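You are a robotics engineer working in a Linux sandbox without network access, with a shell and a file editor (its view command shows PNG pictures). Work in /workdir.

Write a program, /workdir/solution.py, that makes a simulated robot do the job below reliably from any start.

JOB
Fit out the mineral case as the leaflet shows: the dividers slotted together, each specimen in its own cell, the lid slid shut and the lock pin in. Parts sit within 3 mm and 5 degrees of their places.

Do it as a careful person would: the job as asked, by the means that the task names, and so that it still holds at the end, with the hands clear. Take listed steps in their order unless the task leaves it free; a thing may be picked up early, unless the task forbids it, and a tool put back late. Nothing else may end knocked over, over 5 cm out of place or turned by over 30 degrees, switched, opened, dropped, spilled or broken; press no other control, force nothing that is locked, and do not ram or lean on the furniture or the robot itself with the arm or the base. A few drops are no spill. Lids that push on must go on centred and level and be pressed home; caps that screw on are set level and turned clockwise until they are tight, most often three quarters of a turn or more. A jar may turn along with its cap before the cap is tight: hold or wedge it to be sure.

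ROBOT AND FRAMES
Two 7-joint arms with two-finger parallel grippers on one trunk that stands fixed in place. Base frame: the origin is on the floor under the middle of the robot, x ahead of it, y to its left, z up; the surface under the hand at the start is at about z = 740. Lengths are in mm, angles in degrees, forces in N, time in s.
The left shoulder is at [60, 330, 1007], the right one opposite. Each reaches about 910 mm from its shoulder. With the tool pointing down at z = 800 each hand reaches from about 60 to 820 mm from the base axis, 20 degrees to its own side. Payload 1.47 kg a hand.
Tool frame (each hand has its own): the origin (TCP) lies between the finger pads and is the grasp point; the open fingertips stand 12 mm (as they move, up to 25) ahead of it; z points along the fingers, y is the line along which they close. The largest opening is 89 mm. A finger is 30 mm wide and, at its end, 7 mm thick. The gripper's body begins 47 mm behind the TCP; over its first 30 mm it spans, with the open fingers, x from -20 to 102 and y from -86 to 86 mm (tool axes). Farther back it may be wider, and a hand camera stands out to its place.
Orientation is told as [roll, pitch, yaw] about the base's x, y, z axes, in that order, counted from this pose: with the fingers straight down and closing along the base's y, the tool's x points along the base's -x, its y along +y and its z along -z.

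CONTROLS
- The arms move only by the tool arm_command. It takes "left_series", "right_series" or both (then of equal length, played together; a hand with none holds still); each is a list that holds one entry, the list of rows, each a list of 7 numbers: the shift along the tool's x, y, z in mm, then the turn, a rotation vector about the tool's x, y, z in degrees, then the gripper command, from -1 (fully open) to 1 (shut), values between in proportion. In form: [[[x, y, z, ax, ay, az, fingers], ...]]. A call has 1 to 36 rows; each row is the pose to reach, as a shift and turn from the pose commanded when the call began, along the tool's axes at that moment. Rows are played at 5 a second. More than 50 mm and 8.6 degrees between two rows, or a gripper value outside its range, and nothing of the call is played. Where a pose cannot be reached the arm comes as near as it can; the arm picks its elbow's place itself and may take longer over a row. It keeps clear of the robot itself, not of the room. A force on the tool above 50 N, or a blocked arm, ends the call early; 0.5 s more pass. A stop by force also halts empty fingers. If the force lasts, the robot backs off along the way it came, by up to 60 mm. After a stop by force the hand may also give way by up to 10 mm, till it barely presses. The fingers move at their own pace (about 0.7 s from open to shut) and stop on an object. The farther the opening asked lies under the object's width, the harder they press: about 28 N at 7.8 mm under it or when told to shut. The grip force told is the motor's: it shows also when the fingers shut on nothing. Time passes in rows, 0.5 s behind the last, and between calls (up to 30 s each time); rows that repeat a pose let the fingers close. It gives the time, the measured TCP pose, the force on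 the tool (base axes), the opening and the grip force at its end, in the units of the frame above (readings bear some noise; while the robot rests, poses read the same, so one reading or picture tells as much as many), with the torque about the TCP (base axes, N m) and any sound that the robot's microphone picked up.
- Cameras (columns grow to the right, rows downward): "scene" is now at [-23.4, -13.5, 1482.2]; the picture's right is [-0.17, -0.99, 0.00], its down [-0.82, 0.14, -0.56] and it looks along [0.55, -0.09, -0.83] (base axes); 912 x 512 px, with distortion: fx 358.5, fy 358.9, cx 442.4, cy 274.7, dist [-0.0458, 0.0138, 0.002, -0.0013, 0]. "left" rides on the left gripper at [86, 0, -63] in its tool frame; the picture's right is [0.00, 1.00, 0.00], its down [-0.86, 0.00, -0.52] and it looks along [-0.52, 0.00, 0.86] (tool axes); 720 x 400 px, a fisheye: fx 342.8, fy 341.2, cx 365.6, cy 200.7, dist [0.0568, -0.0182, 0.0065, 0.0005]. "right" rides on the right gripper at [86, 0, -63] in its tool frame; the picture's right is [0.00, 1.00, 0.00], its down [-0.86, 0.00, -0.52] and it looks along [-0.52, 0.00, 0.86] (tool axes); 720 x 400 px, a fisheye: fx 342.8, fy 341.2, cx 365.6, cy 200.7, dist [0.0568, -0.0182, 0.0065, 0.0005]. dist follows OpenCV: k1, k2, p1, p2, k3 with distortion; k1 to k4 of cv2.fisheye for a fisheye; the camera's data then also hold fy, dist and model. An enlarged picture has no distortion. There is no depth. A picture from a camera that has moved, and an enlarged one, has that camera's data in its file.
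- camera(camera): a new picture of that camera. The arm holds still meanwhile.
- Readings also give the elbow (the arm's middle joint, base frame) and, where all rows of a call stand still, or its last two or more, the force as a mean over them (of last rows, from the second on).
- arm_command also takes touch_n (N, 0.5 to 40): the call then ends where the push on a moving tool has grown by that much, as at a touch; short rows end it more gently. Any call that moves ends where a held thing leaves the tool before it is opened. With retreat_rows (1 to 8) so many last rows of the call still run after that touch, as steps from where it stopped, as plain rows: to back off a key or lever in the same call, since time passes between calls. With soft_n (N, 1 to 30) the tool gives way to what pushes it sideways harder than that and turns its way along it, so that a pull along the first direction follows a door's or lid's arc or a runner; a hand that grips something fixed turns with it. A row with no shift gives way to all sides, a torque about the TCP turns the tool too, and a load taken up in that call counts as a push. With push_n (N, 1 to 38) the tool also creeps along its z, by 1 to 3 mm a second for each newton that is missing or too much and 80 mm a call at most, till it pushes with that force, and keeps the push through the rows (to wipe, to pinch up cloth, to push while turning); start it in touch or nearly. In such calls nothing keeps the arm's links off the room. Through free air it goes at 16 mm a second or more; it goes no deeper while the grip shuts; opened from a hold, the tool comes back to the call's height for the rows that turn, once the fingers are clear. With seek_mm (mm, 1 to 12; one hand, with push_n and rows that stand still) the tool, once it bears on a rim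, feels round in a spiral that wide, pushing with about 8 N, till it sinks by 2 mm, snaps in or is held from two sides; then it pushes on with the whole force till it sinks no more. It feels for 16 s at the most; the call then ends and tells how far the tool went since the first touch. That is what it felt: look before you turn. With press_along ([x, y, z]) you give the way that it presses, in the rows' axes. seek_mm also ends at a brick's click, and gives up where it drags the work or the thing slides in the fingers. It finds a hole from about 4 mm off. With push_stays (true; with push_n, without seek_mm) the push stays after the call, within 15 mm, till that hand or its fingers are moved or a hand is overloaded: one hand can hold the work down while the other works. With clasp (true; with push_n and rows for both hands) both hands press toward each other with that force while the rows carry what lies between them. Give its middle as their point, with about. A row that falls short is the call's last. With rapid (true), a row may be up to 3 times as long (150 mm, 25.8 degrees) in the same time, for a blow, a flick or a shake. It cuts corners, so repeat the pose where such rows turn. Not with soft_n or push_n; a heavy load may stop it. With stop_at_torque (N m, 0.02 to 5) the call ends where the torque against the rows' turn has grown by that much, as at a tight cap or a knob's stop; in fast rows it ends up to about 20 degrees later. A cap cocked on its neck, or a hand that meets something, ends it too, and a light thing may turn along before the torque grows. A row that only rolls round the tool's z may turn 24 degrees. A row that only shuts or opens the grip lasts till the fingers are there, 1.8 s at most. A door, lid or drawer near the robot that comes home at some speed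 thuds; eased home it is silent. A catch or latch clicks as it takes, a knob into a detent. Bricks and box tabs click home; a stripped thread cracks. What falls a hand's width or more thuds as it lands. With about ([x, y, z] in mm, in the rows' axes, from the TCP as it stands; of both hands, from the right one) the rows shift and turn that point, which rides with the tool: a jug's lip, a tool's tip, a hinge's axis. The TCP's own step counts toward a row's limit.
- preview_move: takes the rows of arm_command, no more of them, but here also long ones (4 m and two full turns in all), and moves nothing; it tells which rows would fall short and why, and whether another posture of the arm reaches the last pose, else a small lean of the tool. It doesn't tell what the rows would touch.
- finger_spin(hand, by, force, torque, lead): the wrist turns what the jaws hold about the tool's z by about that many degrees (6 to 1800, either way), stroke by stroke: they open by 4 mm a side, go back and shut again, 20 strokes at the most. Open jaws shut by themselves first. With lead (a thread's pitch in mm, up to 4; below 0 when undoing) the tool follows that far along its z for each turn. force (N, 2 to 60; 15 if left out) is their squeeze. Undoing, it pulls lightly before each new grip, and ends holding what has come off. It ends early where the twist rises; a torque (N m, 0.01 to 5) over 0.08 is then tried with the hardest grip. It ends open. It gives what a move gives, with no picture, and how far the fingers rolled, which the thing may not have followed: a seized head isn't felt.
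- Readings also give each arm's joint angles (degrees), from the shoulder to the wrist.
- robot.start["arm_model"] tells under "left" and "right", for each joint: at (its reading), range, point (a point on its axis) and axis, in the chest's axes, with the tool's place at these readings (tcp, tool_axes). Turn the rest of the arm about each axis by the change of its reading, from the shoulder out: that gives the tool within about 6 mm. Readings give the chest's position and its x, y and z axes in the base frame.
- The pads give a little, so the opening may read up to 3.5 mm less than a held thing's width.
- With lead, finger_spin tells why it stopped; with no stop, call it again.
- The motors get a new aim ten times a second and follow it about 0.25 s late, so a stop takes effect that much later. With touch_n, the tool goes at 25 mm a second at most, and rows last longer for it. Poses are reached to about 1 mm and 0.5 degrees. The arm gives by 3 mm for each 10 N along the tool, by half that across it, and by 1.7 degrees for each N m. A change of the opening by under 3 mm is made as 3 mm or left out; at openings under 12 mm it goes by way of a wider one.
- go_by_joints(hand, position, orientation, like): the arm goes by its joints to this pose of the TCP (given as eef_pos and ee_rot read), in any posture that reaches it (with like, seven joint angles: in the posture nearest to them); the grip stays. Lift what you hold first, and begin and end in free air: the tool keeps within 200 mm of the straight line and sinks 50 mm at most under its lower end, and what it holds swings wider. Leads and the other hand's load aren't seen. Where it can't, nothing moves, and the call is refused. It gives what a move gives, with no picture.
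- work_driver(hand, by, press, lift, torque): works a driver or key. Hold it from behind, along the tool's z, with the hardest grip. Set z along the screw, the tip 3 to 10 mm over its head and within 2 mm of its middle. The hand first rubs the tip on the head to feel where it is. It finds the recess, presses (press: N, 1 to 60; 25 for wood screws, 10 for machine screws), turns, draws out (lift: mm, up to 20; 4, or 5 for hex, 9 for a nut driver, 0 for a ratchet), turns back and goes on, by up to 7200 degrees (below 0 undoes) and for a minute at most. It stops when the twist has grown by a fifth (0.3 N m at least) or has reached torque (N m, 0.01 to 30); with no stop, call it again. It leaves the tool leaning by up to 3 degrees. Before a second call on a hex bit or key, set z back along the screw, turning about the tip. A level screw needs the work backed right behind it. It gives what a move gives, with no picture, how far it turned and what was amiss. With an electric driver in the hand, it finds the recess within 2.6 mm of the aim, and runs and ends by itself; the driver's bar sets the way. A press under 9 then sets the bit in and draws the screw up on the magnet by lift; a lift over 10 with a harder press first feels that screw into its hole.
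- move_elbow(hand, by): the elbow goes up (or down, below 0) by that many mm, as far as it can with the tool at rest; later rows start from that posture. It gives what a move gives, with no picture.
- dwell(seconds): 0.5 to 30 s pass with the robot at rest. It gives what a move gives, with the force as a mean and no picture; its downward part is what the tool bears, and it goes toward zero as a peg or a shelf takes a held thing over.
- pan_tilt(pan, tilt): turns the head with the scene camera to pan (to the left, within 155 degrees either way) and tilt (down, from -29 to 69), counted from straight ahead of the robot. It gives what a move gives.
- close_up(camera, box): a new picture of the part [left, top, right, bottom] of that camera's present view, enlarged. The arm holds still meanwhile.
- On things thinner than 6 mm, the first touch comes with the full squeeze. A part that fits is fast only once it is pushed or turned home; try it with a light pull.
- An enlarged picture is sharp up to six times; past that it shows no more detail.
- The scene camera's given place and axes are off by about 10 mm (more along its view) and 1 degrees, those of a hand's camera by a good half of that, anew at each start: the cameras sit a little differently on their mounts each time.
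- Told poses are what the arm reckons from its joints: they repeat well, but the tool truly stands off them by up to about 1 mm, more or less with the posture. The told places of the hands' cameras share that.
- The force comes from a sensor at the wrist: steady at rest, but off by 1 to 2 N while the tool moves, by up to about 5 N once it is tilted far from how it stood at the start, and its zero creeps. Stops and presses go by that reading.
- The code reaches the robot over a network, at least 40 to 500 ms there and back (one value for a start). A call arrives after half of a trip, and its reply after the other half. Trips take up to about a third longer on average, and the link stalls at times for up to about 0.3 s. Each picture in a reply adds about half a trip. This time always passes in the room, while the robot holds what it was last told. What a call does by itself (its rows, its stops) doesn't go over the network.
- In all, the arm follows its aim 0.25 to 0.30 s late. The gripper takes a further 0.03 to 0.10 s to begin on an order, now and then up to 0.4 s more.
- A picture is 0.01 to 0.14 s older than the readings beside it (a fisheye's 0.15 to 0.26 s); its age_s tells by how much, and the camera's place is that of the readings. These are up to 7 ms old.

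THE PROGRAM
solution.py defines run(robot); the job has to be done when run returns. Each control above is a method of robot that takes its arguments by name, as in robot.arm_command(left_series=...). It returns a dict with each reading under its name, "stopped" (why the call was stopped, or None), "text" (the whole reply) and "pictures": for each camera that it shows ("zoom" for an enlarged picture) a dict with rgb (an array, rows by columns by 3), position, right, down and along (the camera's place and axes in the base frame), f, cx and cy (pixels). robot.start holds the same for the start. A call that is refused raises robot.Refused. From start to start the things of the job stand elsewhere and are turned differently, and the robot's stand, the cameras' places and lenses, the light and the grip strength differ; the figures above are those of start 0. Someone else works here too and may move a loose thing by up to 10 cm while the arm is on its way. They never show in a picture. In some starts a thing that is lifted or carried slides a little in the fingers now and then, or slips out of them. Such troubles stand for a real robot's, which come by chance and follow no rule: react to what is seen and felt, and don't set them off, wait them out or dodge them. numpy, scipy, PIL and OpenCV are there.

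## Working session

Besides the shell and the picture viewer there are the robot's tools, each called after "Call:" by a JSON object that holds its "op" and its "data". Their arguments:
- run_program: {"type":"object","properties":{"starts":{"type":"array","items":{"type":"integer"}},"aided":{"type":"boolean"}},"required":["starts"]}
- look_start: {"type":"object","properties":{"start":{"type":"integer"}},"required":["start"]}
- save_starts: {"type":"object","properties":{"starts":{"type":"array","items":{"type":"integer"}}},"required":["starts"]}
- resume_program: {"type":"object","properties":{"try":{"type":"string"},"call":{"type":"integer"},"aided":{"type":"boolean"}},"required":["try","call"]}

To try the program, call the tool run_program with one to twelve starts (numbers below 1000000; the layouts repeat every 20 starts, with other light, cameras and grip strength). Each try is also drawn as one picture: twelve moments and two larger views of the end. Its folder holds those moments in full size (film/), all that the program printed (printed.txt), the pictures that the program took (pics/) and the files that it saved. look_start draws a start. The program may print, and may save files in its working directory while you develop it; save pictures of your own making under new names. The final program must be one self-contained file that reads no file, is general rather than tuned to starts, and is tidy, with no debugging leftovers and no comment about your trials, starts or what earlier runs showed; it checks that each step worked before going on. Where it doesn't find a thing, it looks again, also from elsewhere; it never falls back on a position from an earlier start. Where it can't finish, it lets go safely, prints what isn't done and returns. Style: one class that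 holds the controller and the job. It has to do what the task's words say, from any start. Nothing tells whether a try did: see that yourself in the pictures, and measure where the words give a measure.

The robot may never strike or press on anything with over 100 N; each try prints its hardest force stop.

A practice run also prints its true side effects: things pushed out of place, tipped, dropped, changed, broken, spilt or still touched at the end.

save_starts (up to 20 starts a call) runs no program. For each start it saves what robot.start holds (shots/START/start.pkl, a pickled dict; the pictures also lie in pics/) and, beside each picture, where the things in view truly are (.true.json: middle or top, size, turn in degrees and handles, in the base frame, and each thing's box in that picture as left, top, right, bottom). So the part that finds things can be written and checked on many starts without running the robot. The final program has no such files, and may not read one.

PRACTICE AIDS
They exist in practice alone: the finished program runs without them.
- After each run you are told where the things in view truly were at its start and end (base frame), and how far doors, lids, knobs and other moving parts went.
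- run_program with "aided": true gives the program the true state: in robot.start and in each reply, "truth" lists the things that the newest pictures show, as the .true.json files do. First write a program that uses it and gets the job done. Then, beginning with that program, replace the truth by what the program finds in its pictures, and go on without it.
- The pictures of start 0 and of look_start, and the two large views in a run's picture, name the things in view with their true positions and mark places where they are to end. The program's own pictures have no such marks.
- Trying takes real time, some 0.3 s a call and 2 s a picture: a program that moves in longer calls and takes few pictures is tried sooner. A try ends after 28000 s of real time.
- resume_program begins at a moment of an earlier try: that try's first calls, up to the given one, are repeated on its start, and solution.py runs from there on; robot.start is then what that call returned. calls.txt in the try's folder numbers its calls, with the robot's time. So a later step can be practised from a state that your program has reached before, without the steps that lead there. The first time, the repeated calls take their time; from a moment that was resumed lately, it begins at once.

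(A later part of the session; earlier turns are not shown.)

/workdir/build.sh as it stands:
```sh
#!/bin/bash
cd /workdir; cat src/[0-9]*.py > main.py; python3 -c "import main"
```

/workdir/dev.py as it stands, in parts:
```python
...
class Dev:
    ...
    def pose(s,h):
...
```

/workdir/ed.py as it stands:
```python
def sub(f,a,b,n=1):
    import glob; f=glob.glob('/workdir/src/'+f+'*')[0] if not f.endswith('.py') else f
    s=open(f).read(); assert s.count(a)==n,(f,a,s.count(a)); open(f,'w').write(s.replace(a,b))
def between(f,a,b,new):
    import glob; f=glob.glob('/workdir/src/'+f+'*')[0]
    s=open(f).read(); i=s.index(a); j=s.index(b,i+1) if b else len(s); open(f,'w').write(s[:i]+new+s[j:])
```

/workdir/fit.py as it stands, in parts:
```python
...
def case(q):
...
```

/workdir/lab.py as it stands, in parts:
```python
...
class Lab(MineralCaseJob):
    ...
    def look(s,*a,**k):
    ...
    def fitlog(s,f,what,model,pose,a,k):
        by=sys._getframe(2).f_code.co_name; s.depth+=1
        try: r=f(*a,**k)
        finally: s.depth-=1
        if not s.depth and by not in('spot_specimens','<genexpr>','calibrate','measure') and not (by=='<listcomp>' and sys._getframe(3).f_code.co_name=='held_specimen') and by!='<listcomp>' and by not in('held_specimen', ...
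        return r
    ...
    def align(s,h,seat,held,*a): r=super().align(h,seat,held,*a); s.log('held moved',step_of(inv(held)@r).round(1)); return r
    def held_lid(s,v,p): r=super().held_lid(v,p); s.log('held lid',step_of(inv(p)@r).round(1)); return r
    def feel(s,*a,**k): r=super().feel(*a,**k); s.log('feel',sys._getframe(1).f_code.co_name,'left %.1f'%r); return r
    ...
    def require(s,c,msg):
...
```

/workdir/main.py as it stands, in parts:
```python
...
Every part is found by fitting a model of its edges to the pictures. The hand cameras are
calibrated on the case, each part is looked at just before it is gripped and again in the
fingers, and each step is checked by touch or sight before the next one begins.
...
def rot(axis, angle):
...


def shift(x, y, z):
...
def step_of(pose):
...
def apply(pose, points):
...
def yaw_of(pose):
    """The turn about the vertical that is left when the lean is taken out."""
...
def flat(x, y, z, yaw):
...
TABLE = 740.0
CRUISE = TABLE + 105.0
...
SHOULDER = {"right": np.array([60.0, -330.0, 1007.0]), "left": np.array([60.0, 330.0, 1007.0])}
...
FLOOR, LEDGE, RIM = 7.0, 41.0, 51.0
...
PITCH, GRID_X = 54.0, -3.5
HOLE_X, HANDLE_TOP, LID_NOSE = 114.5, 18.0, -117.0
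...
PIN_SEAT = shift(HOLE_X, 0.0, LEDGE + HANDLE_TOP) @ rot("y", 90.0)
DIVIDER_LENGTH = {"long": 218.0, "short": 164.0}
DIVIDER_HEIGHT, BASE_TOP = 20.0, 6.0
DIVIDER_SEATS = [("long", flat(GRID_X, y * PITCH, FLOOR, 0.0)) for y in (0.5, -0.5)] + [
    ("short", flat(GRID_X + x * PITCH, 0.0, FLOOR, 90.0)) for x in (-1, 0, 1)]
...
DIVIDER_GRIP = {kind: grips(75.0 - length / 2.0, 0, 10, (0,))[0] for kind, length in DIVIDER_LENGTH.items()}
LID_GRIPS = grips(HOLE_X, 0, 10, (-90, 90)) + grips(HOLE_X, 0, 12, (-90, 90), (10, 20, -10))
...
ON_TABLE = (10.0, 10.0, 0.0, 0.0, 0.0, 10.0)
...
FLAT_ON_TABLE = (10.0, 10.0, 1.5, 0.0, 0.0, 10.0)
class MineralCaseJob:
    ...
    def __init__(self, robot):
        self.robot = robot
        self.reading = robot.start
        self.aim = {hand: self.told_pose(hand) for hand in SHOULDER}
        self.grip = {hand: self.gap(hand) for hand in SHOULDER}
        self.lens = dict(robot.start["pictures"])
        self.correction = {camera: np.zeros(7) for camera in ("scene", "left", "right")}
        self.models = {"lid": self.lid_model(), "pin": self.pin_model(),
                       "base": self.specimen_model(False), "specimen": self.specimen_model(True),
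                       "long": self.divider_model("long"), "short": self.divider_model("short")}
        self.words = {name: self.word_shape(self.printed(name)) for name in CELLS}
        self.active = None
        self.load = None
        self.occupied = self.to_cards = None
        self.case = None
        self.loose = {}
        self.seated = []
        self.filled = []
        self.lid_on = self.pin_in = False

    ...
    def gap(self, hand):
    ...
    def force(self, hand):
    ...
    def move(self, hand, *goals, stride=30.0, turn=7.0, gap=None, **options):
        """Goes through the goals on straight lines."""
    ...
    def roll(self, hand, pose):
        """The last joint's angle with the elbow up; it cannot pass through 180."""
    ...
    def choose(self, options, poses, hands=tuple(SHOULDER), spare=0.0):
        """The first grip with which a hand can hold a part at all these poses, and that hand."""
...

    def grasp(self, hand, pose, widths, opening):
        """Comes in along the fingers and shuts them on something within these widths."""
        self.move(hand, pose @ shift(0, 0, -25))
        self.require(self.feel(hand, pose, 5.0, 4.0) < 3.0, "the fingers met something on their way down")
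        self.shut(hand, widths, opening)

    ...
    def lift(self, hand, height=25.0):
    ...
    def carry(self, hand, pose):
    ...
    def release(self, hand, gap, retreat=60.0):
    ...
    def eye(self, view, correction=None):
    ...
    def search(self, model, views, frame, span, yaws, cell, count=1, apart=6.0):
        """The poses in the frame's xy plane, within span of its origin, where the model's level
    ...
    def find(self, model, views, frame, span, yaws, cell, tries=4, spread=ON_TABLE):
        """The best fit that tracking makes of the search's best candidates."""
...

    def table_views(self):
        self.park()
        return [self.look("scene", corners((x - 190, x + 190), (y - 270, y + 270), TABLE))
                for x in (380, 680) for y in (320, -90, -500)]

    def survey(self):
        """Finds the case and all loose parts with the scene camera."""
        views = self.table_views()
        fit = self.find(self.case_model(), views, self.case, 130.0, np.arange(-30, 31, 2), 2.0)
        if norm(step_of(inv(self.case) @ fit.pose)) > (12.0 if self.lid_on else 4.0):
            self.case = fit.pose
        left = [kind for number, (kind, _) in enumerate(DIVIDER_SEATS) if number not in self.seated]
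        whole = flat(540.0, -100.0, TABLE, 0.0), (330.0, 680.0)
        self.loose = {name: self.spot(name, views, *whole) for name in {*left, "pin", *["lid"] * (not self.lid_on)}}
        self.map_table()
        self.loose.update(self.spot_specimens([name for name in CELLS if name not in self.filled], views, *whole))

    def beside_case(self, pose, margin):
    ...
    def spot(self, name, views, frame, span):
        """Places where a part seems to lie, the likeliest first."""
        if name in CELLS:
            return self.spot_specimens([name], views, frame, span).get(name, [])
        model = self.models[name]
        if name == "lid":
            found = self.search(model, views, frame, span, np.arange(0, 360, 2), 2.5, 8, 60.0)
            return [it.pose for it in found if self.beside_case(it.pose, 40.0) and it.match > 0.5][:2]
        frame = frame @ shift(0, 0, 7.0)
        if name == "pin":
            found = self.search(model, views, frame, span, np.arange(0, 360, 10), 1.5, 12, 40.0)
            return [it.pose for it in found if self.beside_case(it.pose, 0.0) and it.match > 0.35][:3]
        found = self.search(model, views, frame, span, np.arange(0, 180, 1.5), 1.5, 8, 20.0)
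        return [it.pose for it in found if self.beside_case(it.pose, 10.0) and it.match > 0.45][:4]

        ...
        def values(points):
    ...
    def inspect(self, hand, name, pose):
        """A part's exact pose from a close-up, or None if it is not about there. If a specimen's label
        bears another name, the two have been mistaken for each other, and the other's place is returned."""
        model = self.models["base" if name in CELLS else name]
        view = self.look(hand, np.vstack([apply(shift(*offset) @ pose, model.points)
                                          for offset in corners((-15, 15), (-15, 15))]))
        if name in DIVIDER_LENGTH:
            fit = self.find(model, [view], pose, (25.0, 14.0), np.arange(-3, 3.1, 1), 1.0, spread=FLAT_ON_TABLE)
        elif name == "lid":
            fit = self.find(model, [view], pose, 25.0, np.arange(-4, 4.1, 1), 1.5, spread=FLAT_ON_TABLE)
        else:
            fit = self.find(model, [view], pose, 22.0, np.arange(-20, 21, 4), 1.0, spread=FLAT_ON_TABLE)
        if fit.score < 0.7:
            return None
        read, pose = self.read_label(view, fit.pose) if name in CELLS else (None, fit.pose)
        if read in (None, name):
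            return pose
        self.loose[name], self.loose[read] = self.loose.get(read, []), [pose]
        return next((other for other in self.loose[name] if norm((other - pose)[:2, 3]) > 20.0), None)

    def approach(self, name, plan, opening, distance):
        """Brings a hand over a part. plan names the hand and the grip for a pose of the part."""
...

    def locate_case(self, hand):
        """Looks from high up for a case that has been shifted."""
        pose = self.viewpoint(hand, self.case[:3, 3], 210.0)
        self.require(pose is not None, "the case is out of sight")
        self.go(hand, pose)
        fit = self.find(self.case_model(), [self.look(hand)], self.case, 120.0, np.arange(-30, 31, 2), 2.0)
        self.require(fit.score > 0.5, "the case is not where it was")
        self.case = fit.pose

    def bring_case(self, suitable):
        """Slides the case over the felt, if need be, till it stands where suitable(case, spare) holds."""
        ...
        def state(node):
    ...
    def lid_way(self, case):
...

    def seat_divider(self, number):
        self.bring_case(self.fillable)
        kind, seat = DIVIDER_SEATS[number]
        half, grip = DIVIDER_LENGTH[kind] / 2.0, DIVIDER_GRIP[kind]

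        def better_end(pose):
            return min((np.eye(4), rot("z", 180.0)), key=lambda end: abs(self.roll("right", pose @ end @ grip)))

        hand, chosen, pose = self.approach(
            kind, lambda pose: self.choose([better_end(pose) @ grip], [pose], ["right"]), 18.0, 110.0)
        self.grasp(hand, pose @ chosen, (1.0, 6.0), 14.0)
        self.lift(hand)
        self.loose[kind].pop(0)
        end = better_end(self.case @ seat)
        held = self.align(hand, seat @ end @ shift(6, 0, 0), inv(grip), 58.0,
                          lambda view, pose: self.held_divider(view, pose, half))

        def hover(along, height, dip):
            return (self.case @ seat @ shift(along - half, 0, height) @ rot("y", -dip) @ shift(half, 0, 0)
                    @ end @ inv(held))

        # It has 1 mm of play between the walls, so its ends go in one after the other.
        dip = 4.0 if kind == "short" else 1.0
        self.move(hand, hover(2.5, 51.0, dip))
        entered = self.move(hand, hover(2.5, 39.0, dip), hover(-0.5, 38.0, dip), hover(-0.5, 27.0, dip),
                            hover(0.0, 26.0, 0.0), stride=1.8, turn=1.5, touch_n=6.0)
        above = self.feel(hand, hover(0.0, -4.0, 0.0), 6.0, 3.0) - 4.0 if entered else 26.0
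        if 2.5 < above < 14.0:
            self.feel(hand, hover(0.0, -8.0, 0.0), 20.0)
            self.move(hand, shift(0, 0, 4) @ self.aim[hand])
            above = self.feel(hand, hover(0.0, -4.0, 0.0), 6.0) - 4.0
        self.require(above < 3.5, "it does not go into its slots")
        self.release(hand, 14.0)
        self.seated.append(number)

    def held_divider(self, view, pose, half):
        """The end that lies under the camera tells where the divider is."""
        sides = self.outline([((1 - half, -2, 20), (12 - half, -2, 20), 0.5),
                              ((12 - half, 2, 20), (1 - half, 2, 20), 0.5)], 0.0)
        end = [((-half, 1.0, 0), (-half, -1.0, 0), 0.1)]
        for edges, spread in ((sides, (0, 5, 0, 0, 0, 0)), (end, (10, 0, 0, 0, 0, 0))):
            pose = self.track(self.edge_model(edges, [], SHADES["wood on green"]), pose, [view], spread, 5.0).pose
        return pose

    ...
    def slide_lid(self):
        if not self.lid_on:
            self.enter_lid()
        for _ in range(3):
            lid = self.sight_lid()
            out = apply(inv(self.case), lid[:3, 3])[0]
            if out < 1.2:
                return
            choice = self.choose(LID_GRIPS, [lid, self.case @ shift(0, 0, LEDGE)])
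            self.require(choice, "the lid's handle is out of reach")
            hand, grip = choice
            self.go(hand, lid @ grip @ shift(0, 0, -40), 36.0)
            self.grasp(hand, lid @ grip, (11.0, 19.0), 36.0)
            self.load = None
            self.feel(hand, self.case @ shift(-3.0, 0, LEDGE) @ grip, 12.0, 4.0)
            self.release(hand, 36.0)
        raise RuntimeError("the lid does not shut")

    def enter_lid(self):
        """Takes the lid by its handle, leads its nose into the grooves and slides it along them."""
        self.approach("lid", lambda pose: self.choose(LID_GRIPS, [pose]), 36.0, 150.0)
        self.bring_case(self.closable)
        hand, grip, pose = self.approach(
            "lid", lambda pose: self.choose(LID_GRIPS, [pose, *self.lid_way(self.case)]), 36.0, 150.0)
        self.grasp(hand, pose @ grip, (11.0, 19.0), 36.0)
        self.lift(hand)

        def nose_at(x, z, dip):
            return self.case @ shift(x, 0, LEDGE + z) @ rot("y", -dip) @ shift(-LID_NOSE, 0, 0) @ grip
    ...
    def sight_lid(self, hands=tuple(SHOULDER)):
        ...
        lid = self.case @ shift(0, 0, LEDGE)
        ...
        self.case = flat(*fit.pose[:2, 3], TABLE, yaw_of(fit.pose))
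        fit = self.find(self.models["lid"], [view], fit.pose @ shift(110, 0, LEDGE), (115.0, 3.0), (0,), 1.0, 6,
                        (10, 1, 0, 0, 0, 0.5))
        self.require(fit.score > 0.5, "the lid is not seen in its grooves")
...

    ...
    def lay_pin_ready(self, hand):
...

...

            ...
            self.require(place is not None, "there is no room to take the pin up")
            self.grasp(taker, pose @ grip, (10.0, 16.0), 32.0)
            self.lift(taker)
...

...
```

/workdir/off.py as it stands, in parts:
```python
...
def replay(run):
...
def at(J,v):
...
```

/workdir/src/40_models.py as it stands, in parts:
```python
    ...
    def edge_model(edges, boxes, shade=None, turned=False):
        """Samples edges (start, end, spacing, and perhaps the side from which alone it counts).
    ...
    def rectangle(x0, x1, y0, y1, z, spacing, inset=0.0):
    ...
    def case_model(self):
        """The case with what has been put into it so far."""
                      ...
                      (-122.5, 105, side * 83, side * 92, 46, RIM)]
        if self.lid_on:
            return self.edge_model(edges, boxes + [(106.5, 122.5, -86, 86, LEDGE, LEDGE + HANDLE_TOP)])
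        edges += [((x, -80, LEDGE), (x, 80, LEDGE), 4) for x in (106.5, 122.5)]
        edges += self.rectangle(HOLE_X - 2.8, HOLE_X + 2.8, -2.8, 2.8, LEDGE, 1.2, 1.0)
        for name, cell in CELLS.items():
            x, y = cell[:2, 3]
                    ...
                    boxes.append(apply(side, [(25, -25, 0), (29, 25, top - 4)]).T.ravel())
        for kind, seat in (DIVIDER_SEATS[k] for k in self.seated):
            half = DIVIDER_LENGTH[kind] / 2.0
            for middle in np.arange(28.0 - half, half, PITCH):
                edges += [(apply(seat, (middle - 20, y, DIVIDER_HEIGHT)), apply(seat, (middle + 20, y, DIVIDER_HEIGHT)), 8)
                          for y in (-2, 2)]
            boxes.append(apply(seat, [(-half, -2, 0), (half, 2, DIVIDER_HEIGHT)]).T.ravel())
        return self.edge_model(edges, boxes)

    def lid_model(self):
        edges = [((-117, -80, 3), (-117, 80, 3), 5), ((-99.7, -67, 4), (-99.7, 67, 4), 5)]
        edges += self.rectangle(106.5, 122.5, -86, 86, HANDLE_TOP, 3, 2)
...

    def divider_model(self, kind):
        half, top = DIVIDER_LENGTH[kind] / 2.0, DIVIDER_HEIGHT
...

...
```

View /workdir/pics/a.png

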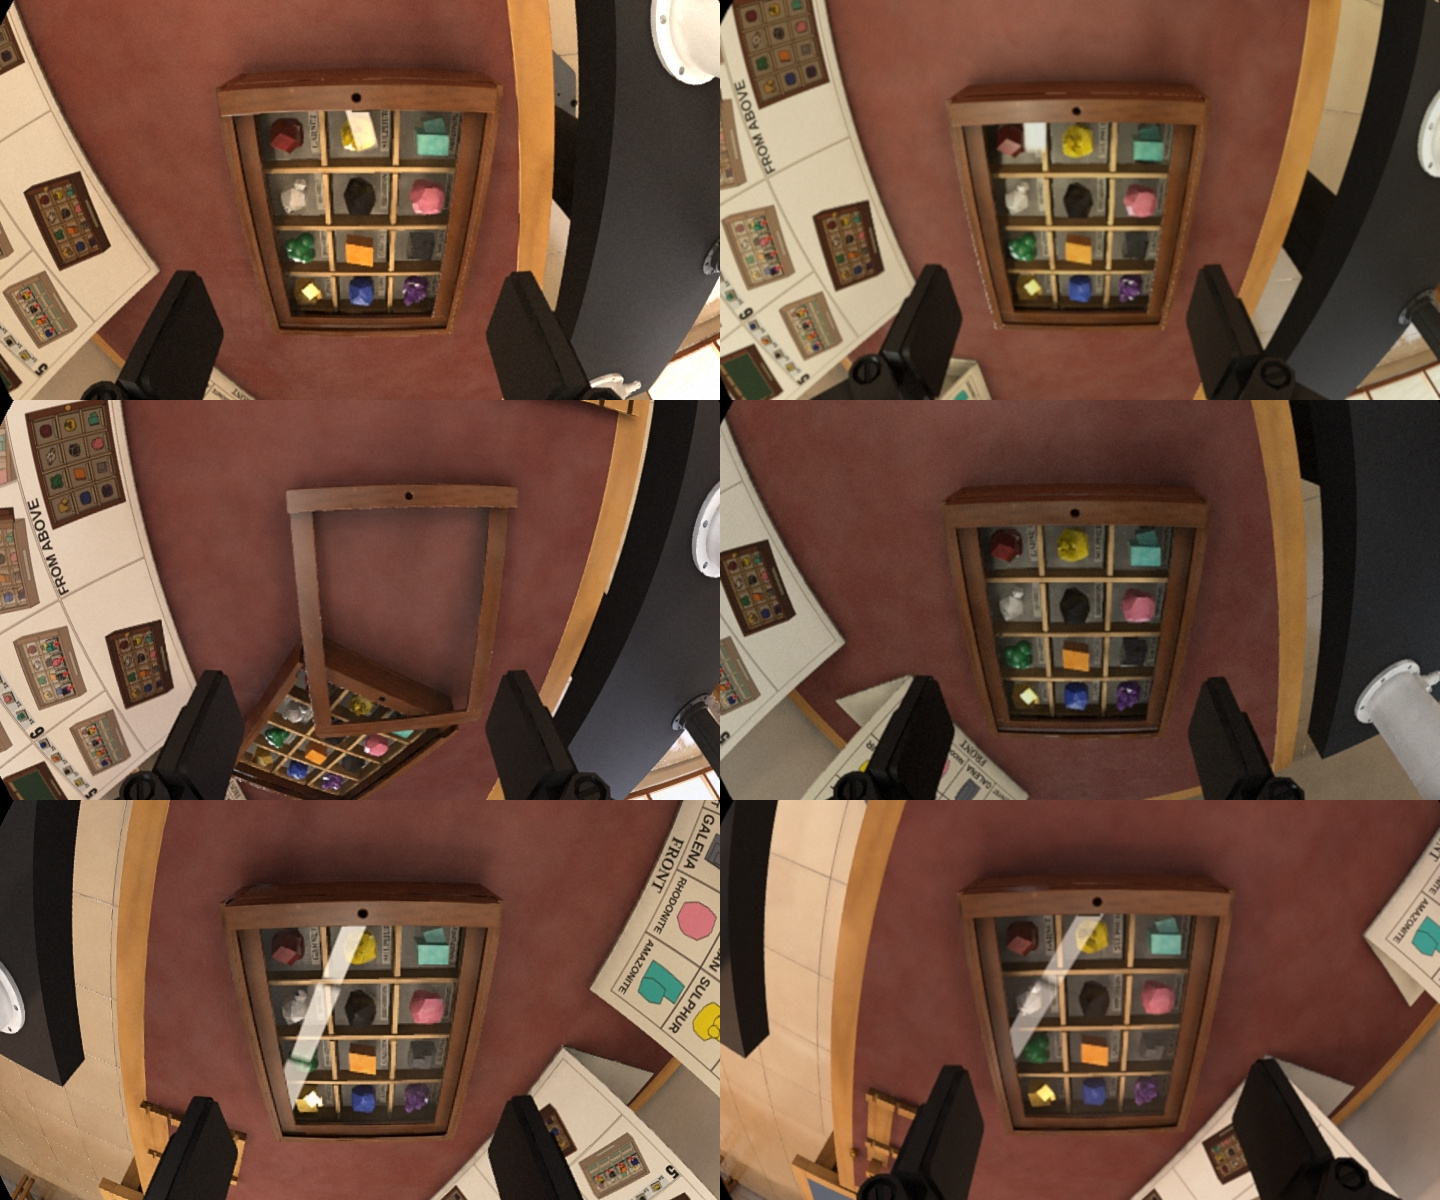

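```bash
cd /workdir; for s in 24 26 31 32 33 35; do W=400 ./lg 021_start$s "held lid" 22 | grep -E "touch_n|held lid" | sed -E 's/.*(held lid.*|F\[[^]]*\]).*/\1/' | head -9 | tr '\n' ' '; echo; done; W=175 ./lg 021_start31 "lock_lid" 62 | grep -v close_up
```

```text
held lid [ 0.8 -0.5 -0.5 -0.  -0.   0.1] F[-0.2, -0.2, -2.0] F[-0.1, -0.4, -0.7] F[0.1, -0.5, -1.8] F[0.2, -0.2, -2.1] F[0.2, -0.4, -2.1] F[0.1, -0.3, -1.9] F[-0.2, -0.4, -1.1] F[-0.3, -1.1, -0.7] 
held lid [ 1.  -0.6  1.1  0.   0.1 -0.1] F[-0.9, -0.3, -0.4] F[-0.8, -0.6, 0.7] F[-0.8, -0.2, 0.0] F[-0.8, -0.7, 0.3] F[-0.7, -0.4, -0.6] F[-0.9, -0.3, -0.5] F[-0.8, -0.7, -0.6] F[-1.8, -6.3, 0.3] 
held lid [-1.1  0.1 -0.4 -0.  -0.  -0.1] F[-0.2, 0.2, -1.0] F[0.2, 0.1, 0.3] F[-0.3, -0.3, 0.1] F[-0.3, -0.3, -0.7] F[-0.2, 0.0, -0.8] F[-0.3, 0.1, -0.6] F[-0.2, 0.0, -0.8] F[-1.8, -3.8, 0.0] 
held lid [-0.9  0.6 -1.3  0.  -0.  -0.2] F[-0.7, 0.3, -0.6] F[-1.7, 0.4, 0.6] F[-0.6, 0.2, -0.5] F[-0.7, 0.5, -0.7] F[-0.6, 0.5, -0.6] F[-0.6, 0.3, -0.8] F[-0.9, 0.5, -0.6] F[-2.4, 2.9, -0.3] 
held lid [-1.2 -0.3 -0.6 -0.  -0.1  0.1] F[0.4, -0.5, -1.7] F[-0.3, 0.0, -0.4] F[0.4, -0.1, -1.0] F[0.5, -0.2, -1.5] F[0.4, -0.5, -2.0] F[0.6, -0.2, -1.7] F[-0.2, -0.1, 0.0] F[-0.1, 2.0, -0.6] 
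held lid [ 1.3  0.7  0.3  0.   0.  -0.2] F[-0.6, 0.2, -2.6] F[-0.5, -0.3, -1.7] F[-0.6, 0.3, -2.0] F[-0.8, 0.2, -2.7] F[-0.6, 0.1, -2.5] F[-0.6, 0.1, -2.5] F[-0.9, 0.1, -1.2] F[-0.3, -2.8, -2.1] 
   ===== lock_lid () after call 488 real 1248
#489 t828.5  right=14 -> [400.0, -329.5, 999.8] [0.0, 0.2, -179.9] F[-0.5, 0.3, 0.0]  gap 88.8  
#490 t830.8 go_by_joints hand=right position=[250.0, -560.0, 1050.0] -> [249.3, -560.0, 1049.8] [0.0, 0.0, -179.9] F[-0.3, 0.3, 0.2]  gap 88.8  
   find survey (455.1 31.1 740.0 | yaw -109.89 tilt 0.0) moved [-0.4 -0.2  0.   0.   0.   0.2] score 0.85/792
#497 camera scene
   SURVEY (455.2 30.7 740.0 | yaw -110.09 tilt 0.0) {'pin': [[252.0, -510.0]]}
#498 camera scene
#499 t836.7 go_by_joints hand=left position=[400.0, 330.0, 1000.0] -> [399.8, 331.0, 999.9] [0.1, -0.1, 180.0] F[-1.3, -0.4, -0.3]  gap 29.6  
#500 t840.5  left=14 -> [426.2, -49.1, 941.8] [0.0, -0.2, 70.0] F[-0.2, -0.7, 0.0]  gap 88.8  
#502 camera left
   find sight_lid (452.0 21.5 740.1 | yaw -109.97 tilt 0.0) moved [9.7 0.2 0.1 0.  0.  0.1] score 0.66/250
   find sight_lid (453.3 26.4 781.1 | yaw -109.82 tilt 0.0) moved [-115.    -0.4    0.     0.     0.     0.1] score 0.53/351
#503 t846.8  left=14 -> [401.7, 329.8, 999.8] [0.0, 0.0, 179.7] F[-1.4, -0.9, -0.6]  gap 88.8  
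#504 t849.1 go_by_joints hand=left position=[200.0, 640.0, 1050.0] -> [199.8, 640.0, 1050.6] [-0.1, 0.1, -119.8] F[-0.9, -0.5, -0.3]  gap 88.8  
#505 camera scene
#506 t851.8 go_by_joints hand=right position=[400.0, -330.0, 1000.0] -> [399.7, -330.7, 999.9] [-0.1, 0.1, 179.8] F[-0.4, 0.1, 0.4]  gap 88.8  
#507 t857.3  right=20 -> [258.4, -506.6, 842.9] [-0.1, 0.1, 30.3] F[-0.3, 0.1, 0.4]  gap 31.5  
   find inspect (252.6 -508.8 744.5 | yaw -150.46 tilt 0.0) moved [-0.9 -0.3 -2.5  0.   0.  -0.5] score 0.91/124
#510 t859.9  right=2 -> [259.0, -503.8, 789.4] [0.3, 0.2, 29.4] F[-0.3, 0.1, 0.0]  gap 31.5  
#511 t862.1  right=7 touch_n=5.0 -> [258.9, -503.7, 769.3] [0.2, 0.1, 29.4] F[-1.0, 0.4, 1.5]  gap 31.5 STOP r7 dF as much as was asked; the commanded pose now lies on the row
   feel grasp left 5.0
   TROUBLE the fingers met something on their way down
#512 t863.6  right=3 -> [258.9, -503.8, 769.3] [0.2, 0.1, 29.4] F[-0.7, 0.1, 0.2]  gap 39.7  
#513 t865.3  right=5 -> [258.3, -503.4, 829.8] [0.1, 0.1, 29.4] F[-0.7, 0.1, -0.3]  gap 39.7  
#514 t870.0  right=20 -> [400.1, -329.3, 1000.0] [0.3, -0.1, -179.8] F[0.0, 0.0, 0.1]  gap 39.7  
#515 t871.6 go_by_joints hand=right position=[250.0, -560.0, 1050.0] -> [249.4, -560.8, 1050.4] [0.0, 0.3, -179.9] F[-0.3, 0.1, -0.1]  gap 39.7  
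   find survey (455.1 31.1 740.0 | yaw -109.89 tilt 0.0) moved [-10.   -0.4   0.    0.    0.    0.1] score 0.86/792
#522 camera scene
   SURVEY (452.0 21.5 740.0 | yaw -109.97 tilt 0.0) {'pin': [[252.0, -510.0]]}
   find survey (455.1 31.1 740.0 | yaw -109.88 tilt 0.0) moved [-10.   -0.4   0.    0.    0.    0.1] score 0.85/792
#529 camera scene
   SURVEY (452.0 21.5 740.0 | yaw -109.97 tilt 0.0) {'pin': [[252.0, -510.0]]}
#530 camera scene
#531 t880.1 go_by_joints hand=left position=[400.0, 330.0, 1000.0] -> [400.1, 330.5, 1000.5] [-0.1, -0.2, 180.0] F[-1.0, -1.0, 0.0]  gap 88.8  
#532 t883.6  left=14 -> [423.3, -58.4, 942.3] [-0.2, 0.0, 69.9] F[-1.1, -0.8, -0.1]  gap 88.8  
#534 camera left
   find sight_lid (455.1 30.3 740.0 | yaw -109.95 tilt 0.0) moved [-9.3 -0.1 -0.   0.   0.   0. ] score 0.67/250
   find sight_lid (455.0 31.2 781.0 | yaw -109.83 tilt 0.0) moved [-110.8   -0.4    0.     0.     0.     0.1] score 0.69/351
#535 t888.9  left=14 -> [400.0, 330.4, 1002.0] [0.0, 0.0, -179.9] F[-1.2, -0.3, 0.0]  gap 88.8  
#536 t891.9 go_by_joints hand=left position=[200.0, 640.0, 1050.0] -> [200.7, 639.5, 1050.0] [-0.1, -0.2, -120.1] F[-0.4, -0.8, -0.3]  gap 88.8  
#537 camera scene
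#538 t894.5 go_by_joints hand=right position=[400.0, -330.0, 1000.0] -> [399.7, -331.0, 999.9] [-0.1, 0.1, -179.9] F[-0.3, 0.1, 0.1]  gap 39.7  
#539 t900.0  right=20 -> [258.1, -504.8, 843.0] [-0.2, 0.3, 29.8] F[-0.5, 0.2, 0.1]  gap 31.5  
```

```bash
cd /workdir; for d in runs/018* runs/019* runs/020* runs/021*; do awk -v d=$d '/=====/{s=$2 $3} /feel grasp/{g++} /left the tool/{o=o " [" g " " s " " $1 " " $3 "]"} END{print d, "grasps", g, o}' $d/log.txt; done; grep -h -B3 'left the tool' runs/020_start1/log.txt | cut -c1-260
```

```text
runs/018_start3 grasps  
runs/018_start8 grasps 5 
runs/019_start3 grasps 8 
runs/019_start8 grasps 25  [7 place_specimen('pyrite',) #216 left=31] [15 place_specimen('calcite',) #409 left=11] [20 place_specimen('galena',) #516 right=16]
runs/020_start0 grasps 21 
runs/020_start1 grasps 7  [3 seat_divider(2,) #95 right=17]
runs/020_start10 grasps  
runs/020_start13 grasps 14 
runs/020_start3 grasps 20 
runs/020_start5 grasps 20 
runs/021_start22 grasps 5 
runs/021_start24 grasps 20  [17 place_specimen('amazonite',) #383 right=24]
runs/021_start26 grasps 21  [18 place_specimen('amazonite',) #438 right=26]
runs/021_start27 grasps 2 
runs/021_start29 grasps 21 
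runs/021_start30 grasps 6 
runs/021_start31 grasps 26 
runs/021_start32 grasps 25  [13 place_specimen('obsidian',) #283 right=16] [17 place_specimen('galena',) #371 left=9] [18 place_specimen('galena',) #394 left=4]
runs/021_start33 grasps 28 
runs/021_start34 grasps 19 
runs/021_start35 grasps 20 
runs/021_start36 grasps 5 
   feel grasp left 0.0
#93 t180.9  right=3 -> [458.4, -468.6, 778.5] [0.0, 0.0, 82.0] F[0.0, 0.1, 0.2] gap 4.1 q[-20, 11, 1, 139, 0, 30, 79]  
#94 t182.4  right=4 -> [458.4, -468.3, 803.9] [0.4, 0.0, 82.0] F[-0.1, -0.1, 0.0] gap 4.1 q[-20, 8, 1, 138, 0, 35, 79]  
#95 t184.2  right=17 -> [491.9, -382.2, 844.8] [0.5, 0.2, 104.9] F[0.4, -0.1, 0.2] gap 0.0 q[-14, 4, 7, 134, -1, 42, 69] STOP stopped in row 6 (right hand): the held thing left the tool; the commanded pose is now the measured one 
```

```bash
cd /workdir; for d in runs/019* runs/020* runs/021*; do grep -B4 'left the tool' $d/log.txt | grep -E '^#|^--' | grep -v close_up | sed -E 's/ q\[[^]]*\]//; s/F\[[^]]*\]//; s/the held thing.*//; s/stopped in//' | cut -c1-150; done
```

```text
#214 t369.7  left=6 touch_n=4.0 -> [582.1, -76.9, 806.5] [0.3, 0.0, -87.5]  gap 25.2 STOP  row 6 (left hand): the force on the tool changed by as much
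#215 t370.9  left=11 touch_n=3.0 -> [582.2, -77.0, 806.5] [0.3, 0.0, -87.6]  gap 25.2 STOP  row 3 (left hand): the force on the tool changed by as muc
#216 t377.7  left=31 -> [420.0, 342.7, 824.8] [-0.1, 0.2, 49.9]  gap 0.0 STOP  row 31 (left hand): 
--
#405 t664.7  left=3 -> [677.6, 24.2, 779.3] [-0.1, -0.2, -65.7]  gap 23.1  
#406 t666.7  left=3 -> [678.6, 24.0, 794.8] [-0.1, -0.2, -65.7]  gap 23.1  
#409 t669.6  left=11 -> [641.8, -15.7, 844.9] [-0.1, 0.1, -71.2]  gap 0.0 STOP  row 5 (left hand): 
--
#512 t819.3  right=3 -> [491.7, 212.0, 779.7] [-0.3, -0.1, -134.6]  gap 22.1  
#513 t820.5  right=3 -> [492.3, 211.8, 794.0] [-0.2, -0.2, -134.6]  gap 22.1  
#516 t823.3  right=16 -> [491.3, 196.0, 846.2] [-0.2, 0.1, -132.8]  gap 0.0 STOP  row 4 (right hand): 
#92 t179.2  right=7 touch_n=5.0 -> [458.3, -468.6, 778.5] [0.0, 0.0, 82.0]  gap 18.0  
#93 t180.9  right=3 -> [458.4, -468.6, 778.5] [0.0, 0.0, 82.0]  gap 4.1  
#94 t182.4  right=4 -> [458.4, -468.3, 803.9] [0.4, 0.0, 82.0]  gap 4.1  
#95 t184.2  right=17 -> [491.9, -382.2, 844.8] [0.5, 0.2, 104.9]  gap 0.0 STOP  row 6 (right hand): 
#379 t741.5  right=3 -> [528.4, -17.2, 777.4] [0.1, 0.2, 99.7]   gap 22.9  
#380 t743.0  right=3 -> [528.2, -17.7, 792.7] [0.1, 0.2, 99.7]   gap 22.9  
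#383 t747.3  right=24 -> [500.2, -52.6, 845.1] [0.0, -0.1, 121.8]   gap 0.0 STOP  row 6 (right hand): 
#434 t827.9  right=3 -> [641.1, -156.4, 777.8] [-0.2, 0.1, 97.4]   gap 22.8  
#435 t829.4  right=3 -> [640.4, -156.5, 793.0] [-0.1, 0.1, 97.4]   gap 22.8  
#438 t833.1  right=26 -> [631.1, -161.9, 846.3] [0.0, -0.1, 105.5]   gap 0.0 STOP  row 5 (right hand): 
#279 t541.5  right=3 -> [320.3, 46.2, 777.1] [-0.2, 0.0, 161.2]   gap 25.5  
#280 t543.0  right=3 -> [320.3, 45.8, 792.2] [-0.2, -0.1, 161.2]   gap 25.5  
#283 t547.7  right=16 -> [428.9, -112.1, 845.5] [-0.2, -0.4, 172.9]   gap 0.0 STOP  row 10 (right hand): 
--
#368 t689.6  left=7 touch_n=5.0 -> [580.1, 164.3, 777.1] [0.1, 0.2, 161.2]   gap 45.9  
#369 t691.4  left=3 -> [580.2, 164.3, 777.1] [0.1, 0.2, 161.2]   gap 22.1  
#370 t693.9  left=4 -> [579.1, 164.8, 802.0] [0.1, 0.2, 161.2]   gap 22.1  
#371 t695.9  left=9 -> [589.0, 93.3, 844.2] [0.0, 0.1, 161.1]   gap 0.0 STOP  row 5 (left hand): 
--
#391 t730.9  left=2 -> [591.6, 144.3, 802.2] [0.0, 0.1, 153.7]   gap 45.9  
#392 t733.1  left=7 touch_n=5.0 -> [591.2, 143.6, 777.4] [0.0, 0.1, 153.7]   gap 45.9  
#393 t735.0  left=3 -> [591.3, 143.8, 777.7] [0.0, 0.2, 153.7]   gap 22.1  
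#394 t737.1  left=4 -> [591.2, 143.9, 802.1] [0.0, 0.1, 153.7]   gap 0.0 STOP  row 4 (left hand): 
```

```bash
cd /workdir; cat > p3.py <<'E'
from ed import *
between('40','''        if self.lid_on:
''','''        for name, cell''','''        for kind, seat in (DIVIDER_SEATS[k] for k in self.seated):
            half = DIVIDER_LENGTH[kind] / 2.0
            edges += [(apply(seat, (x - 20, y, DIVIDER_HEIGHT)), apply(seat, (x + 20, y, DIVIDER_HEIGHT)), 8)
                      for x in np.arange(28.0 - half, half, PITCH) for y in (-2, 2)]
            boxes.append(apply(seat, [(-half, -2, 0), (half, 2, DIVIDER_HEIGHT)]).T.ravel())
        if self.lid_on:
            return self.edge_model(edges, boxes + [(106.5, 122.5, -86, 86, LEDGE, LEDGE + HANDLE_TOP)])
        edges += [((x, -80, LEDGE), (x, 80, LEDGE), 4) for x in (106.5, 122.5)]
        edges += self.rectangle(HOLE_X - 2.8, HOLE_X + 2.8, -2.8, 2.8, LEDGE, 1.2, 1.0)
''')
s=open('src/40_models.py').read(); i=s.rindex('        for kind, seat in (DIVIDER_SEATS'); j=s.index('        return self.edge_model(edges, boxes)\n',i); open('src/40_models.py','w').write(s[:i]+s[j:])
between('40','    def lid_model','    def divider_model','''    def lid_model(self, loose):
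        """The lid; in the grooves its outer edges are covered."""
        edges = [((-99.7, -67, 4), (-99.7, 67, 4), 5)] + [((-117, -80, 3), (-117, 80, 3), 5)] * loose
        edges += self.rectangle(106.5, 122.5, -86, 86, HANDLE_TOP, 3, 2)
        edges += self.rectangle(HOLE_X - 2.6, HOLE_X + 2.6, -2.6, 2.6, HANDLE_TOP, 0.4, 2.0)
        edges += [((-98, y, 4), (104, y, 4), 5) for y in [-69.3, 69.3] + [-86, 86] * loose]
        return self.edge_model(edges, [(106.5, 122.5, -86, 86, 0, HANDLE_TOP)])

''')
sub('10','"lid": self.lid_model(), ','"lid": self.lid_model(True), "lid in grooves": self.lid_model(False), ')
E
python3 p3.py; ./build.sh; cat > t19.py <<'E'
from off import *
import glob
for run in sorted(glob.glob('runs/021*')+glob.glob('runs/020*')):
    J,V=replay(run[5:])
    vs=[v for v in V.values() if v.by=='sight_lid'][:3]
    if vs: vs+= [v for v in V.values() if v.by in('locate_case',)][-1:]+[v for v in V.values() if v.by=='calibrate'][2:3]
    for v in vs:
        at(J,v); J.lid_on=True
        if v.by=='calibrate': J.correction=vs[0].state['correction']
        c=[a for a in v.truth if 'case' in a['name']][0]; C=flat(*c['centre'][:2],TABLE,c['yaw'])
        fit=J.find(J.case_model(),[v],J.case,15.0,(-2,-1,0,1,2),1.0,spread=FLAT_ON_TABLE)
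        l=J.find(J.models['lid in grooves'],[v],fit.pose@shift(110,0,LEDGE),(115.,3.),(0,),1.0,6,(10,1,0,0,0,.5))
        print(run[5:],v.n,v.by[:5],'case err',apply(inv(C),fit.pose[:3,3]).round(1),'%.2f'%fit.score,'lid',apply(inv(fit.pose),l.pose[:3,3])[:2].round(1),'%.2f'%l.score)
E
python3 t19.py
```

```text
021_start24 443 sight case err [-0.2 -0.3 -0.6] 0.69 lid [-0.6  0.9] 0.81
021_start24 457 sight case err [-0.  -0.4 -0.5] 0.72 lid [-0.5  0.9] 0.85
021_start24 21 calib case err [-3.4 -0.1 -0.4] 0.76 lid [-4.3 -4.5] 0.50
021_start26 511 sight case err [ 1.5  1.  -0. ] 0.59 lid [-1.4 -0.1] 0.69
021_start26 527 sight case err [ 1.1  0.8 -0. ] 0.60 lid [-1.2  0.1] 0.71
021_start26 541 sight case err [ 1.2  0.9 -0.1] 0.60 lid [-1.3 -0.1] 0.65
021_start26 21 calib case err [-16.8  -8.3  -0.3] 0.60 lid [179.1   1.8] 0.34
021_start29 451 sight case err [166.7  66.1   1.4] 0.22 lid [ 3.4 -1. ] 0.24
021_start29 467 sight case err [65.7  1.9 -1.8] 0.42 lid [99.9  0.8] 0.34
021_start29 483 sight case err [ 0.2  1.  -0.1] 0.63 lid [10.1 -4.7] 0.39
021_start29 21 calib case err [ 6.2  0.3 -0.1] 0.80 lid [ 0.2 -2.1] 0.67
021_start31 488 sight case err [-0.2  0.3 -0.1] 0.70 lid [-0.6 -0.2] 0.78
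021_start31 502 sight case err [0.4 0.5 0. ] 0.67 lid [-0.6 -0.3] 0.72
021_start31 534 sight case err [ 0.5  0.4 -0.1] 0.65 lid [-0.7 -0.3] 0.71
021_start31 462 locat case err [-1.2 -0.6 -1.4] 0.83 lid [ 1.7 -2.1] 0.48
021_start31 21 calib case err [-3.1  0.3 -0.5] 0.75 lid [-4.  -2.2] 0.68
021_start32 545 sight case err [ 0.2 -0.2 -0.1] 0.77 lid [-1.  -0.8] 0.88
021_start32 559 sight case err [-0.1  0.2  0. ] 0.75 lid [-0.9 -0.8] 0.88
021_start32 521 locat case err [-0.3 -0.6 -0.5] 0.83 lid [ 5.9 -2.9] 0.43
021_start32 21 calib case err [-9.7  1.2 -0.1] 0.79 lid [10.7  1.5] 0.50
021_start33 580 sight case err [0.7 0.  0.3] 0.77 lid [-0.6  0.4] 0.88
021_start33 594 sight case err [0.6 0.1 0.1] 0.77 lid [-0.7  0.4] 0.88
021_start33 652 sight case err [0.9 0.3 0.1] 0.77 lid [-0.7  0.5] 0.86
021_start33 554 locat case err [ 0.7 -0.5 -0.5] 0.75 lid [-8.2  2.1] 0.46
021_start33 21 calib case err [-8.6 -0.2 -0.2] 0.82 lid [ 6.9 -1. ] 0.44
021_start35 474 sight case err [ 1.   0.5 -0.3] 0.76 lid [-0.9  0.8] 0.80
021_start35 488 sight case err [ 1.2  0.3 -0.5] 0.78 lid [-1.   0.7] 0.75
021_start35 21 calib case err [-2.8  0.  -0.8] 0.80 lid [-3.7  1. ] 0.57
```

```bash
cd /workdir; cat > t20.py <<'E'
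from off import *
import glob
for run in sorted(glob.glob('runs/021*')):
    J,V=replay(run[5:]); out=[]
    tv=[v for v in V.values() if v.camera=='scene' and v.by in('table_views','<listcomp>')]
    for vs in ([v for v in tv if v.step[0]=='prepare'][-6:],[v for v in tv if v.step[0]=='lock_lid'][:6]):
        if not vs: continue
        at(J,vs[0]); f=J.search(J.models['lid'],vs,flat(540,-100,TABLE,0),(330,680),np.arange(0,360,2),2.5,8,60.)
        out.append([round(float(it.match),2) for it in f if J.beside_case(it.pose,40)][:3])
    print(run,out)
E
python3 t20.py
```

```text
runs/021_start22 [[0.79, 0.7, 0.44]]
runs/021_start24 [[0.74, 0.67, 0.47], [0.47, 0.45, 0.45]]
runs/021_start26 [[0.81, 0.76, 0.56], [0.56, 0.5, 0.48]]
runs/021_start27 [[0.78, 0.68, 0.56]]
runs/021_start29 [[0.73, 0.68, 0.51]]
runs/021_start30 [[0.78, 0.73, 0.44]]
runs/021_start31 [[0.74, 0.68, 0.52], [0.52, 0.48, 0.43]]
runs/021_start32 [[0.79, 0.67, 0.54], [0.54, 0.5, 0.49]]
runs/021_start33 [[0.78, 0.71, 0.47], [0.5, 0.44, 0.44]]
runs/021_start34 [[0.78, 0.71, 0.48]]
runs/021_start35 [[0.72, 0.67, 0.51], [0.5, 0.47, 0.44]]
runs/021_start36 [[0.79, 0.66, 0.44]]
```

```bash
cd /workdir; cat > p4.py <<'E'
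from ed import *
sub('00','''DIVIDER_LENGTH =''','''# The way of the lid's nose into the grooves: x, y, height, dip and skew. One corner goes in first
# and is laid against its wall, which leaves the other one room to follow.
LID_ENTRY = ((135, -5, 5, 1.5, 5), (122.5, -5, 5, 1.5, 5), (122.5, 2.5, 5, 1.5, 5), (111, 1.5, 5, 1.5, 0),
             (111, 0.5, -3, 1.5, 0), (97, 0, -2, 1.2, 0), (80, 0, -1, 0.8, 0), (50, 0, 0, 0.4, 0),
             (20, 0, 0.3, 0.1, 0), (-40, 0, 0.4, 0, 0), (-100, 0, 0.4, 0, 0))
DIVIDER_LENGTH =''')
sub('00','''KEY = [''','''WALL_TOPS = {"long": flat(-10.0, 87.5, RIM, 0.0), "short": flat(-118.0, 0.0, RIM, 90.0)}
KEY = [''')
sub('60','''{*left, "pin", *["lid"] * (not self.lid_on)}}''','''{*left, "pin", "lid"}}''')
sub('60','''            return [it.pose for it in found if self.beside_case(it.pose, 40.0) and it.match > 0.5][:2]''',
'''            least = 0.65 if self.lid_on else 0.5
            return [it.pose for it in found if self.beside_case(it.pose, 40.0) and it.match > least][:2]''')
sub('60','''            fit = self.find(model, [view], pose, 22.0, np.arange(-20, 21, 4), 1.0, spread=FLAT_ON_TABLE)''',
'''            fit = self.find(model, [view], pose, 22.0, np.arange(-20, 21, 4), 1.0,
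                            spread=ON_TABLE if name == "pin" else FLAT_ON_TABLE)''')
sub('60','''        if norm(step_of(inv(self.case) @ fit.pose)) > (12.0 if self.lid_on else 4.0):''','''        if norm(step_of(inv(self.case) @ fit.pose)) > 4.0:''')
sub('25','''    def grasp(self, hand, pose, widths, opening):
        """Comes in along the fingers and shuts them on something within these widths."""
        self.move(hand, pose @ shift(0, 0, -25))
        self.require(self.feel(hand, pose, 5.0, 4.0) < 3.0, "the fingers met something on their way down")
''','''    def grasp(self, hand, pose, widths, opening, slack=3.0):
        """Comes in along the fingers and shuts them on something within these widths."""
        self.move(hand, pose @ shift(0, 0, -25))
        short = self.feel(hand, pose, 5.0, 4.0)
        self.require(short < slack, "the fingers met something on their way down")
        if short > 0.1:
            self.move(hand, self.aim[hand] @ shift(0, 0, -1))
''')
sub('80','''self.grasp(taker, pose @ grip, (10.0, 16.0), 32.0)''','''self.grasp(taker, pose @ grip, (10.0, 16.0), 32.0, 14.0)''')
between('80','    def seat_divider','    def held_divider','''    def seat_divider(self, number):
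        self.bring_case(self.fillable)
        kind, seat = DIVIDER_SEATS[number]
        self.take_divider(kind)
        for _ in range(3):
            if self.enter_divider(kind, seat):
                self.release("right", 14.0)
                self.seated.append(number)
                return
            wall = self.case @ WALL_TOPS[kind]
            level = wall @ self.better_end(kind, wall) @ DIVIDER_GRIP[kind]
            self.carry("right", shift(0, 0, 25) @ level)
            self.feel("right", shift(0, 0, -8) @ level, 10.0)
        raise RuntimeError("it does not go into its slots")

    def better_end(self, kind, pose):
        """The turn to that end of a divider at which the right wrist grips it more easily."""
        return min((np.eye(4), rot("z", 180.0)), key=lambda end: abs(self.roll("right", pose @ end @ DIVIDER_GRIP[kind])))

    def take_divider(self, kind):
        hand, grip, pose = self.approach(
            kind, lambda pose: self.choose([self.better_end(kind, pose) @ DIVIDER_GRIP[kind]], [pose], ["right"]), 18.0, 110.0)
        self.grasp(hand, pose @ grip, (1.0, 6.0), 14.0)
        self.lift(hand)
        self.loose[kind].pop(0)

    def enter_divider(self, kind, seat):
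        """Lowers the divider in the right hand into its slots, and tells whether it is down in them.
        It has 1 mm of play between the walls, so its ends go in one after the other."""
        hand, half, end = "right", DIVIDER_LENGTH[kind] / 2.0, self.better_end(kind, self.case @ seat)
        held = self.align(hand, seat @ end @ shift(6, 0, 0), inv(DIVIDER_GRIP[kind]), 58.0,
                          lambda view, pose: self.held_divider(view, pose, half))

        def hover(along, height, dip):
            return (self.case @ seat @ shift(along - half, 0, height) @ rot("y", -dip) @ shift(half, 0, 0)
                    @ end @ inv(held))

        dip = 4.0 if kind == "short" else 1.0
        self.move(hand, hover(2.5, 51.0, dip))
        if not self.move(hand, hover(2.5, 39.0, dip), hover(-0.5, 38.0, dip), hover(-0.5, 27.0, dip),
                         hover(0.0, 26.0, 0.0), stride=1.8, turn=1.5, touch_n=6.0):
            return False
        above = self.feel(hand, hover(0.0, -4.0, 0.0), 6.0, 3.0) - 4.0
        if 2.5 < above < 14.0:
            self.feel(hand, hover(0.0, -8.0, 0.0), 20.0)
            self.move(hand, shift(0, 0, 4) @ self.aim[hand])
            above = self.feel(hand, hover(0.0, -4.0, 0.0), 6.0) - 4.0
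        return above < 3.5 and self.gap(hand) > 1.5

''')
sub('80','''        if not self.lid_on:
            self.enter_lid()''','''        if self.loose["lid"] or not self.lid_on:
            self.lid_on = False
            self.enter_lid()''')
between('80','''        self.approach("lid", lambda pose: self.choose(LID_GRIPS, [pose])''','    def held_lid','''        hand, _, _ = self.approach("lid", lambda pose: self.choose(LID_GRIPS, [pose]), 36.0, 150.0)
        self.locate_case(hand)
        self.bring_case(self.closable)
        hand, grip, pose = self.approach(
            "lid", lambda pose: self.choose(LID_GRIPS, [pose, *self.lid_way(self.case)]), 36.0, 150.0)
        self.grasp(hand, pose @ grip, (11.0, 19.0), 36.0)
        self.lift(hand)

        def nose_at(x, y, z, dip, skew):
            return self.case @ flat(x, y, LEDGE + z, skew) @ rot("y", -dip) @ shift(-LID_NOSE, 0, 0) @ grip

        ready = shift(0, 0, 20) @ nose_at(*LID_ENTRY[0])
        if abs(self.roll(hand, ready) - self.roll(hand, self.aim[hand])) > 40.0:
            for end in (self.aim[hand], ready):
                self.carry(hand, flat(420.0, SHOULDER[hand][1], CRUISE, 180.0 - self.roll(hand, end) - yaw_of(grip))
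                           @ shift(*-grip[:3, 3]) @ grip)
        self.carry(hand, ready)
        view = self.look(hand)
        grip = inv(self.held_lid(view, view.tool @ inv(grip))) @ view.tool
        free = self.force(hand)
        for point in LID_ENTRY:
            short = self.feel(hand, nose_at(*point), 4.0, 3.0 if point[0] > 90 else 4.0)
            if short > 3.0 or (self.force(hand) - free) @ self.case[:3, 0] > 2.5:
                if self.gap(hand) > 1.5:
                    self.move(hand, self.case @ shift(135.0 - LID_NOSE, 0, LEDGE + 1.0) @ grip, stride=6.0)
                self.lid_on = self.gap(hand) < 1.5 and point[0] < 80
                raise RuntimeError("the lid does not run in its grooves")
        self.load, self.lid_on, self.loose["lid"] = None, True, []
        self.feel(hand, nose_at(LID_NOSE - 2.5, 0.0, 0.4, 0.0, 0.0), 8.0)
        self.release(hand, 36.0)

''')
sub('80','''self.find(self.models["lid"], [view], fit.pose @ shift(110, 0, LEDGE), (115.0, 3.0), (0,), 1.0, 6,
                        (10, 1, 0, 0, 0, 0.5))''','''self.find(self.models["lid in grooves"], [view], fit.pose @ shift(110, 0, LEDGE), (115.0, 3.0), (0,),
                        1.0, 6, (10, 1, 0, 0, 0, 0.5))''')
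E
python3 p4.py; ./build.sh
cat > solution.py <<'E'
import sys; sys.path.insert(0,'/workdir')
from lab import Lab
def run(robot): Lab(robot).run()
E
```

```text
(no output)
```

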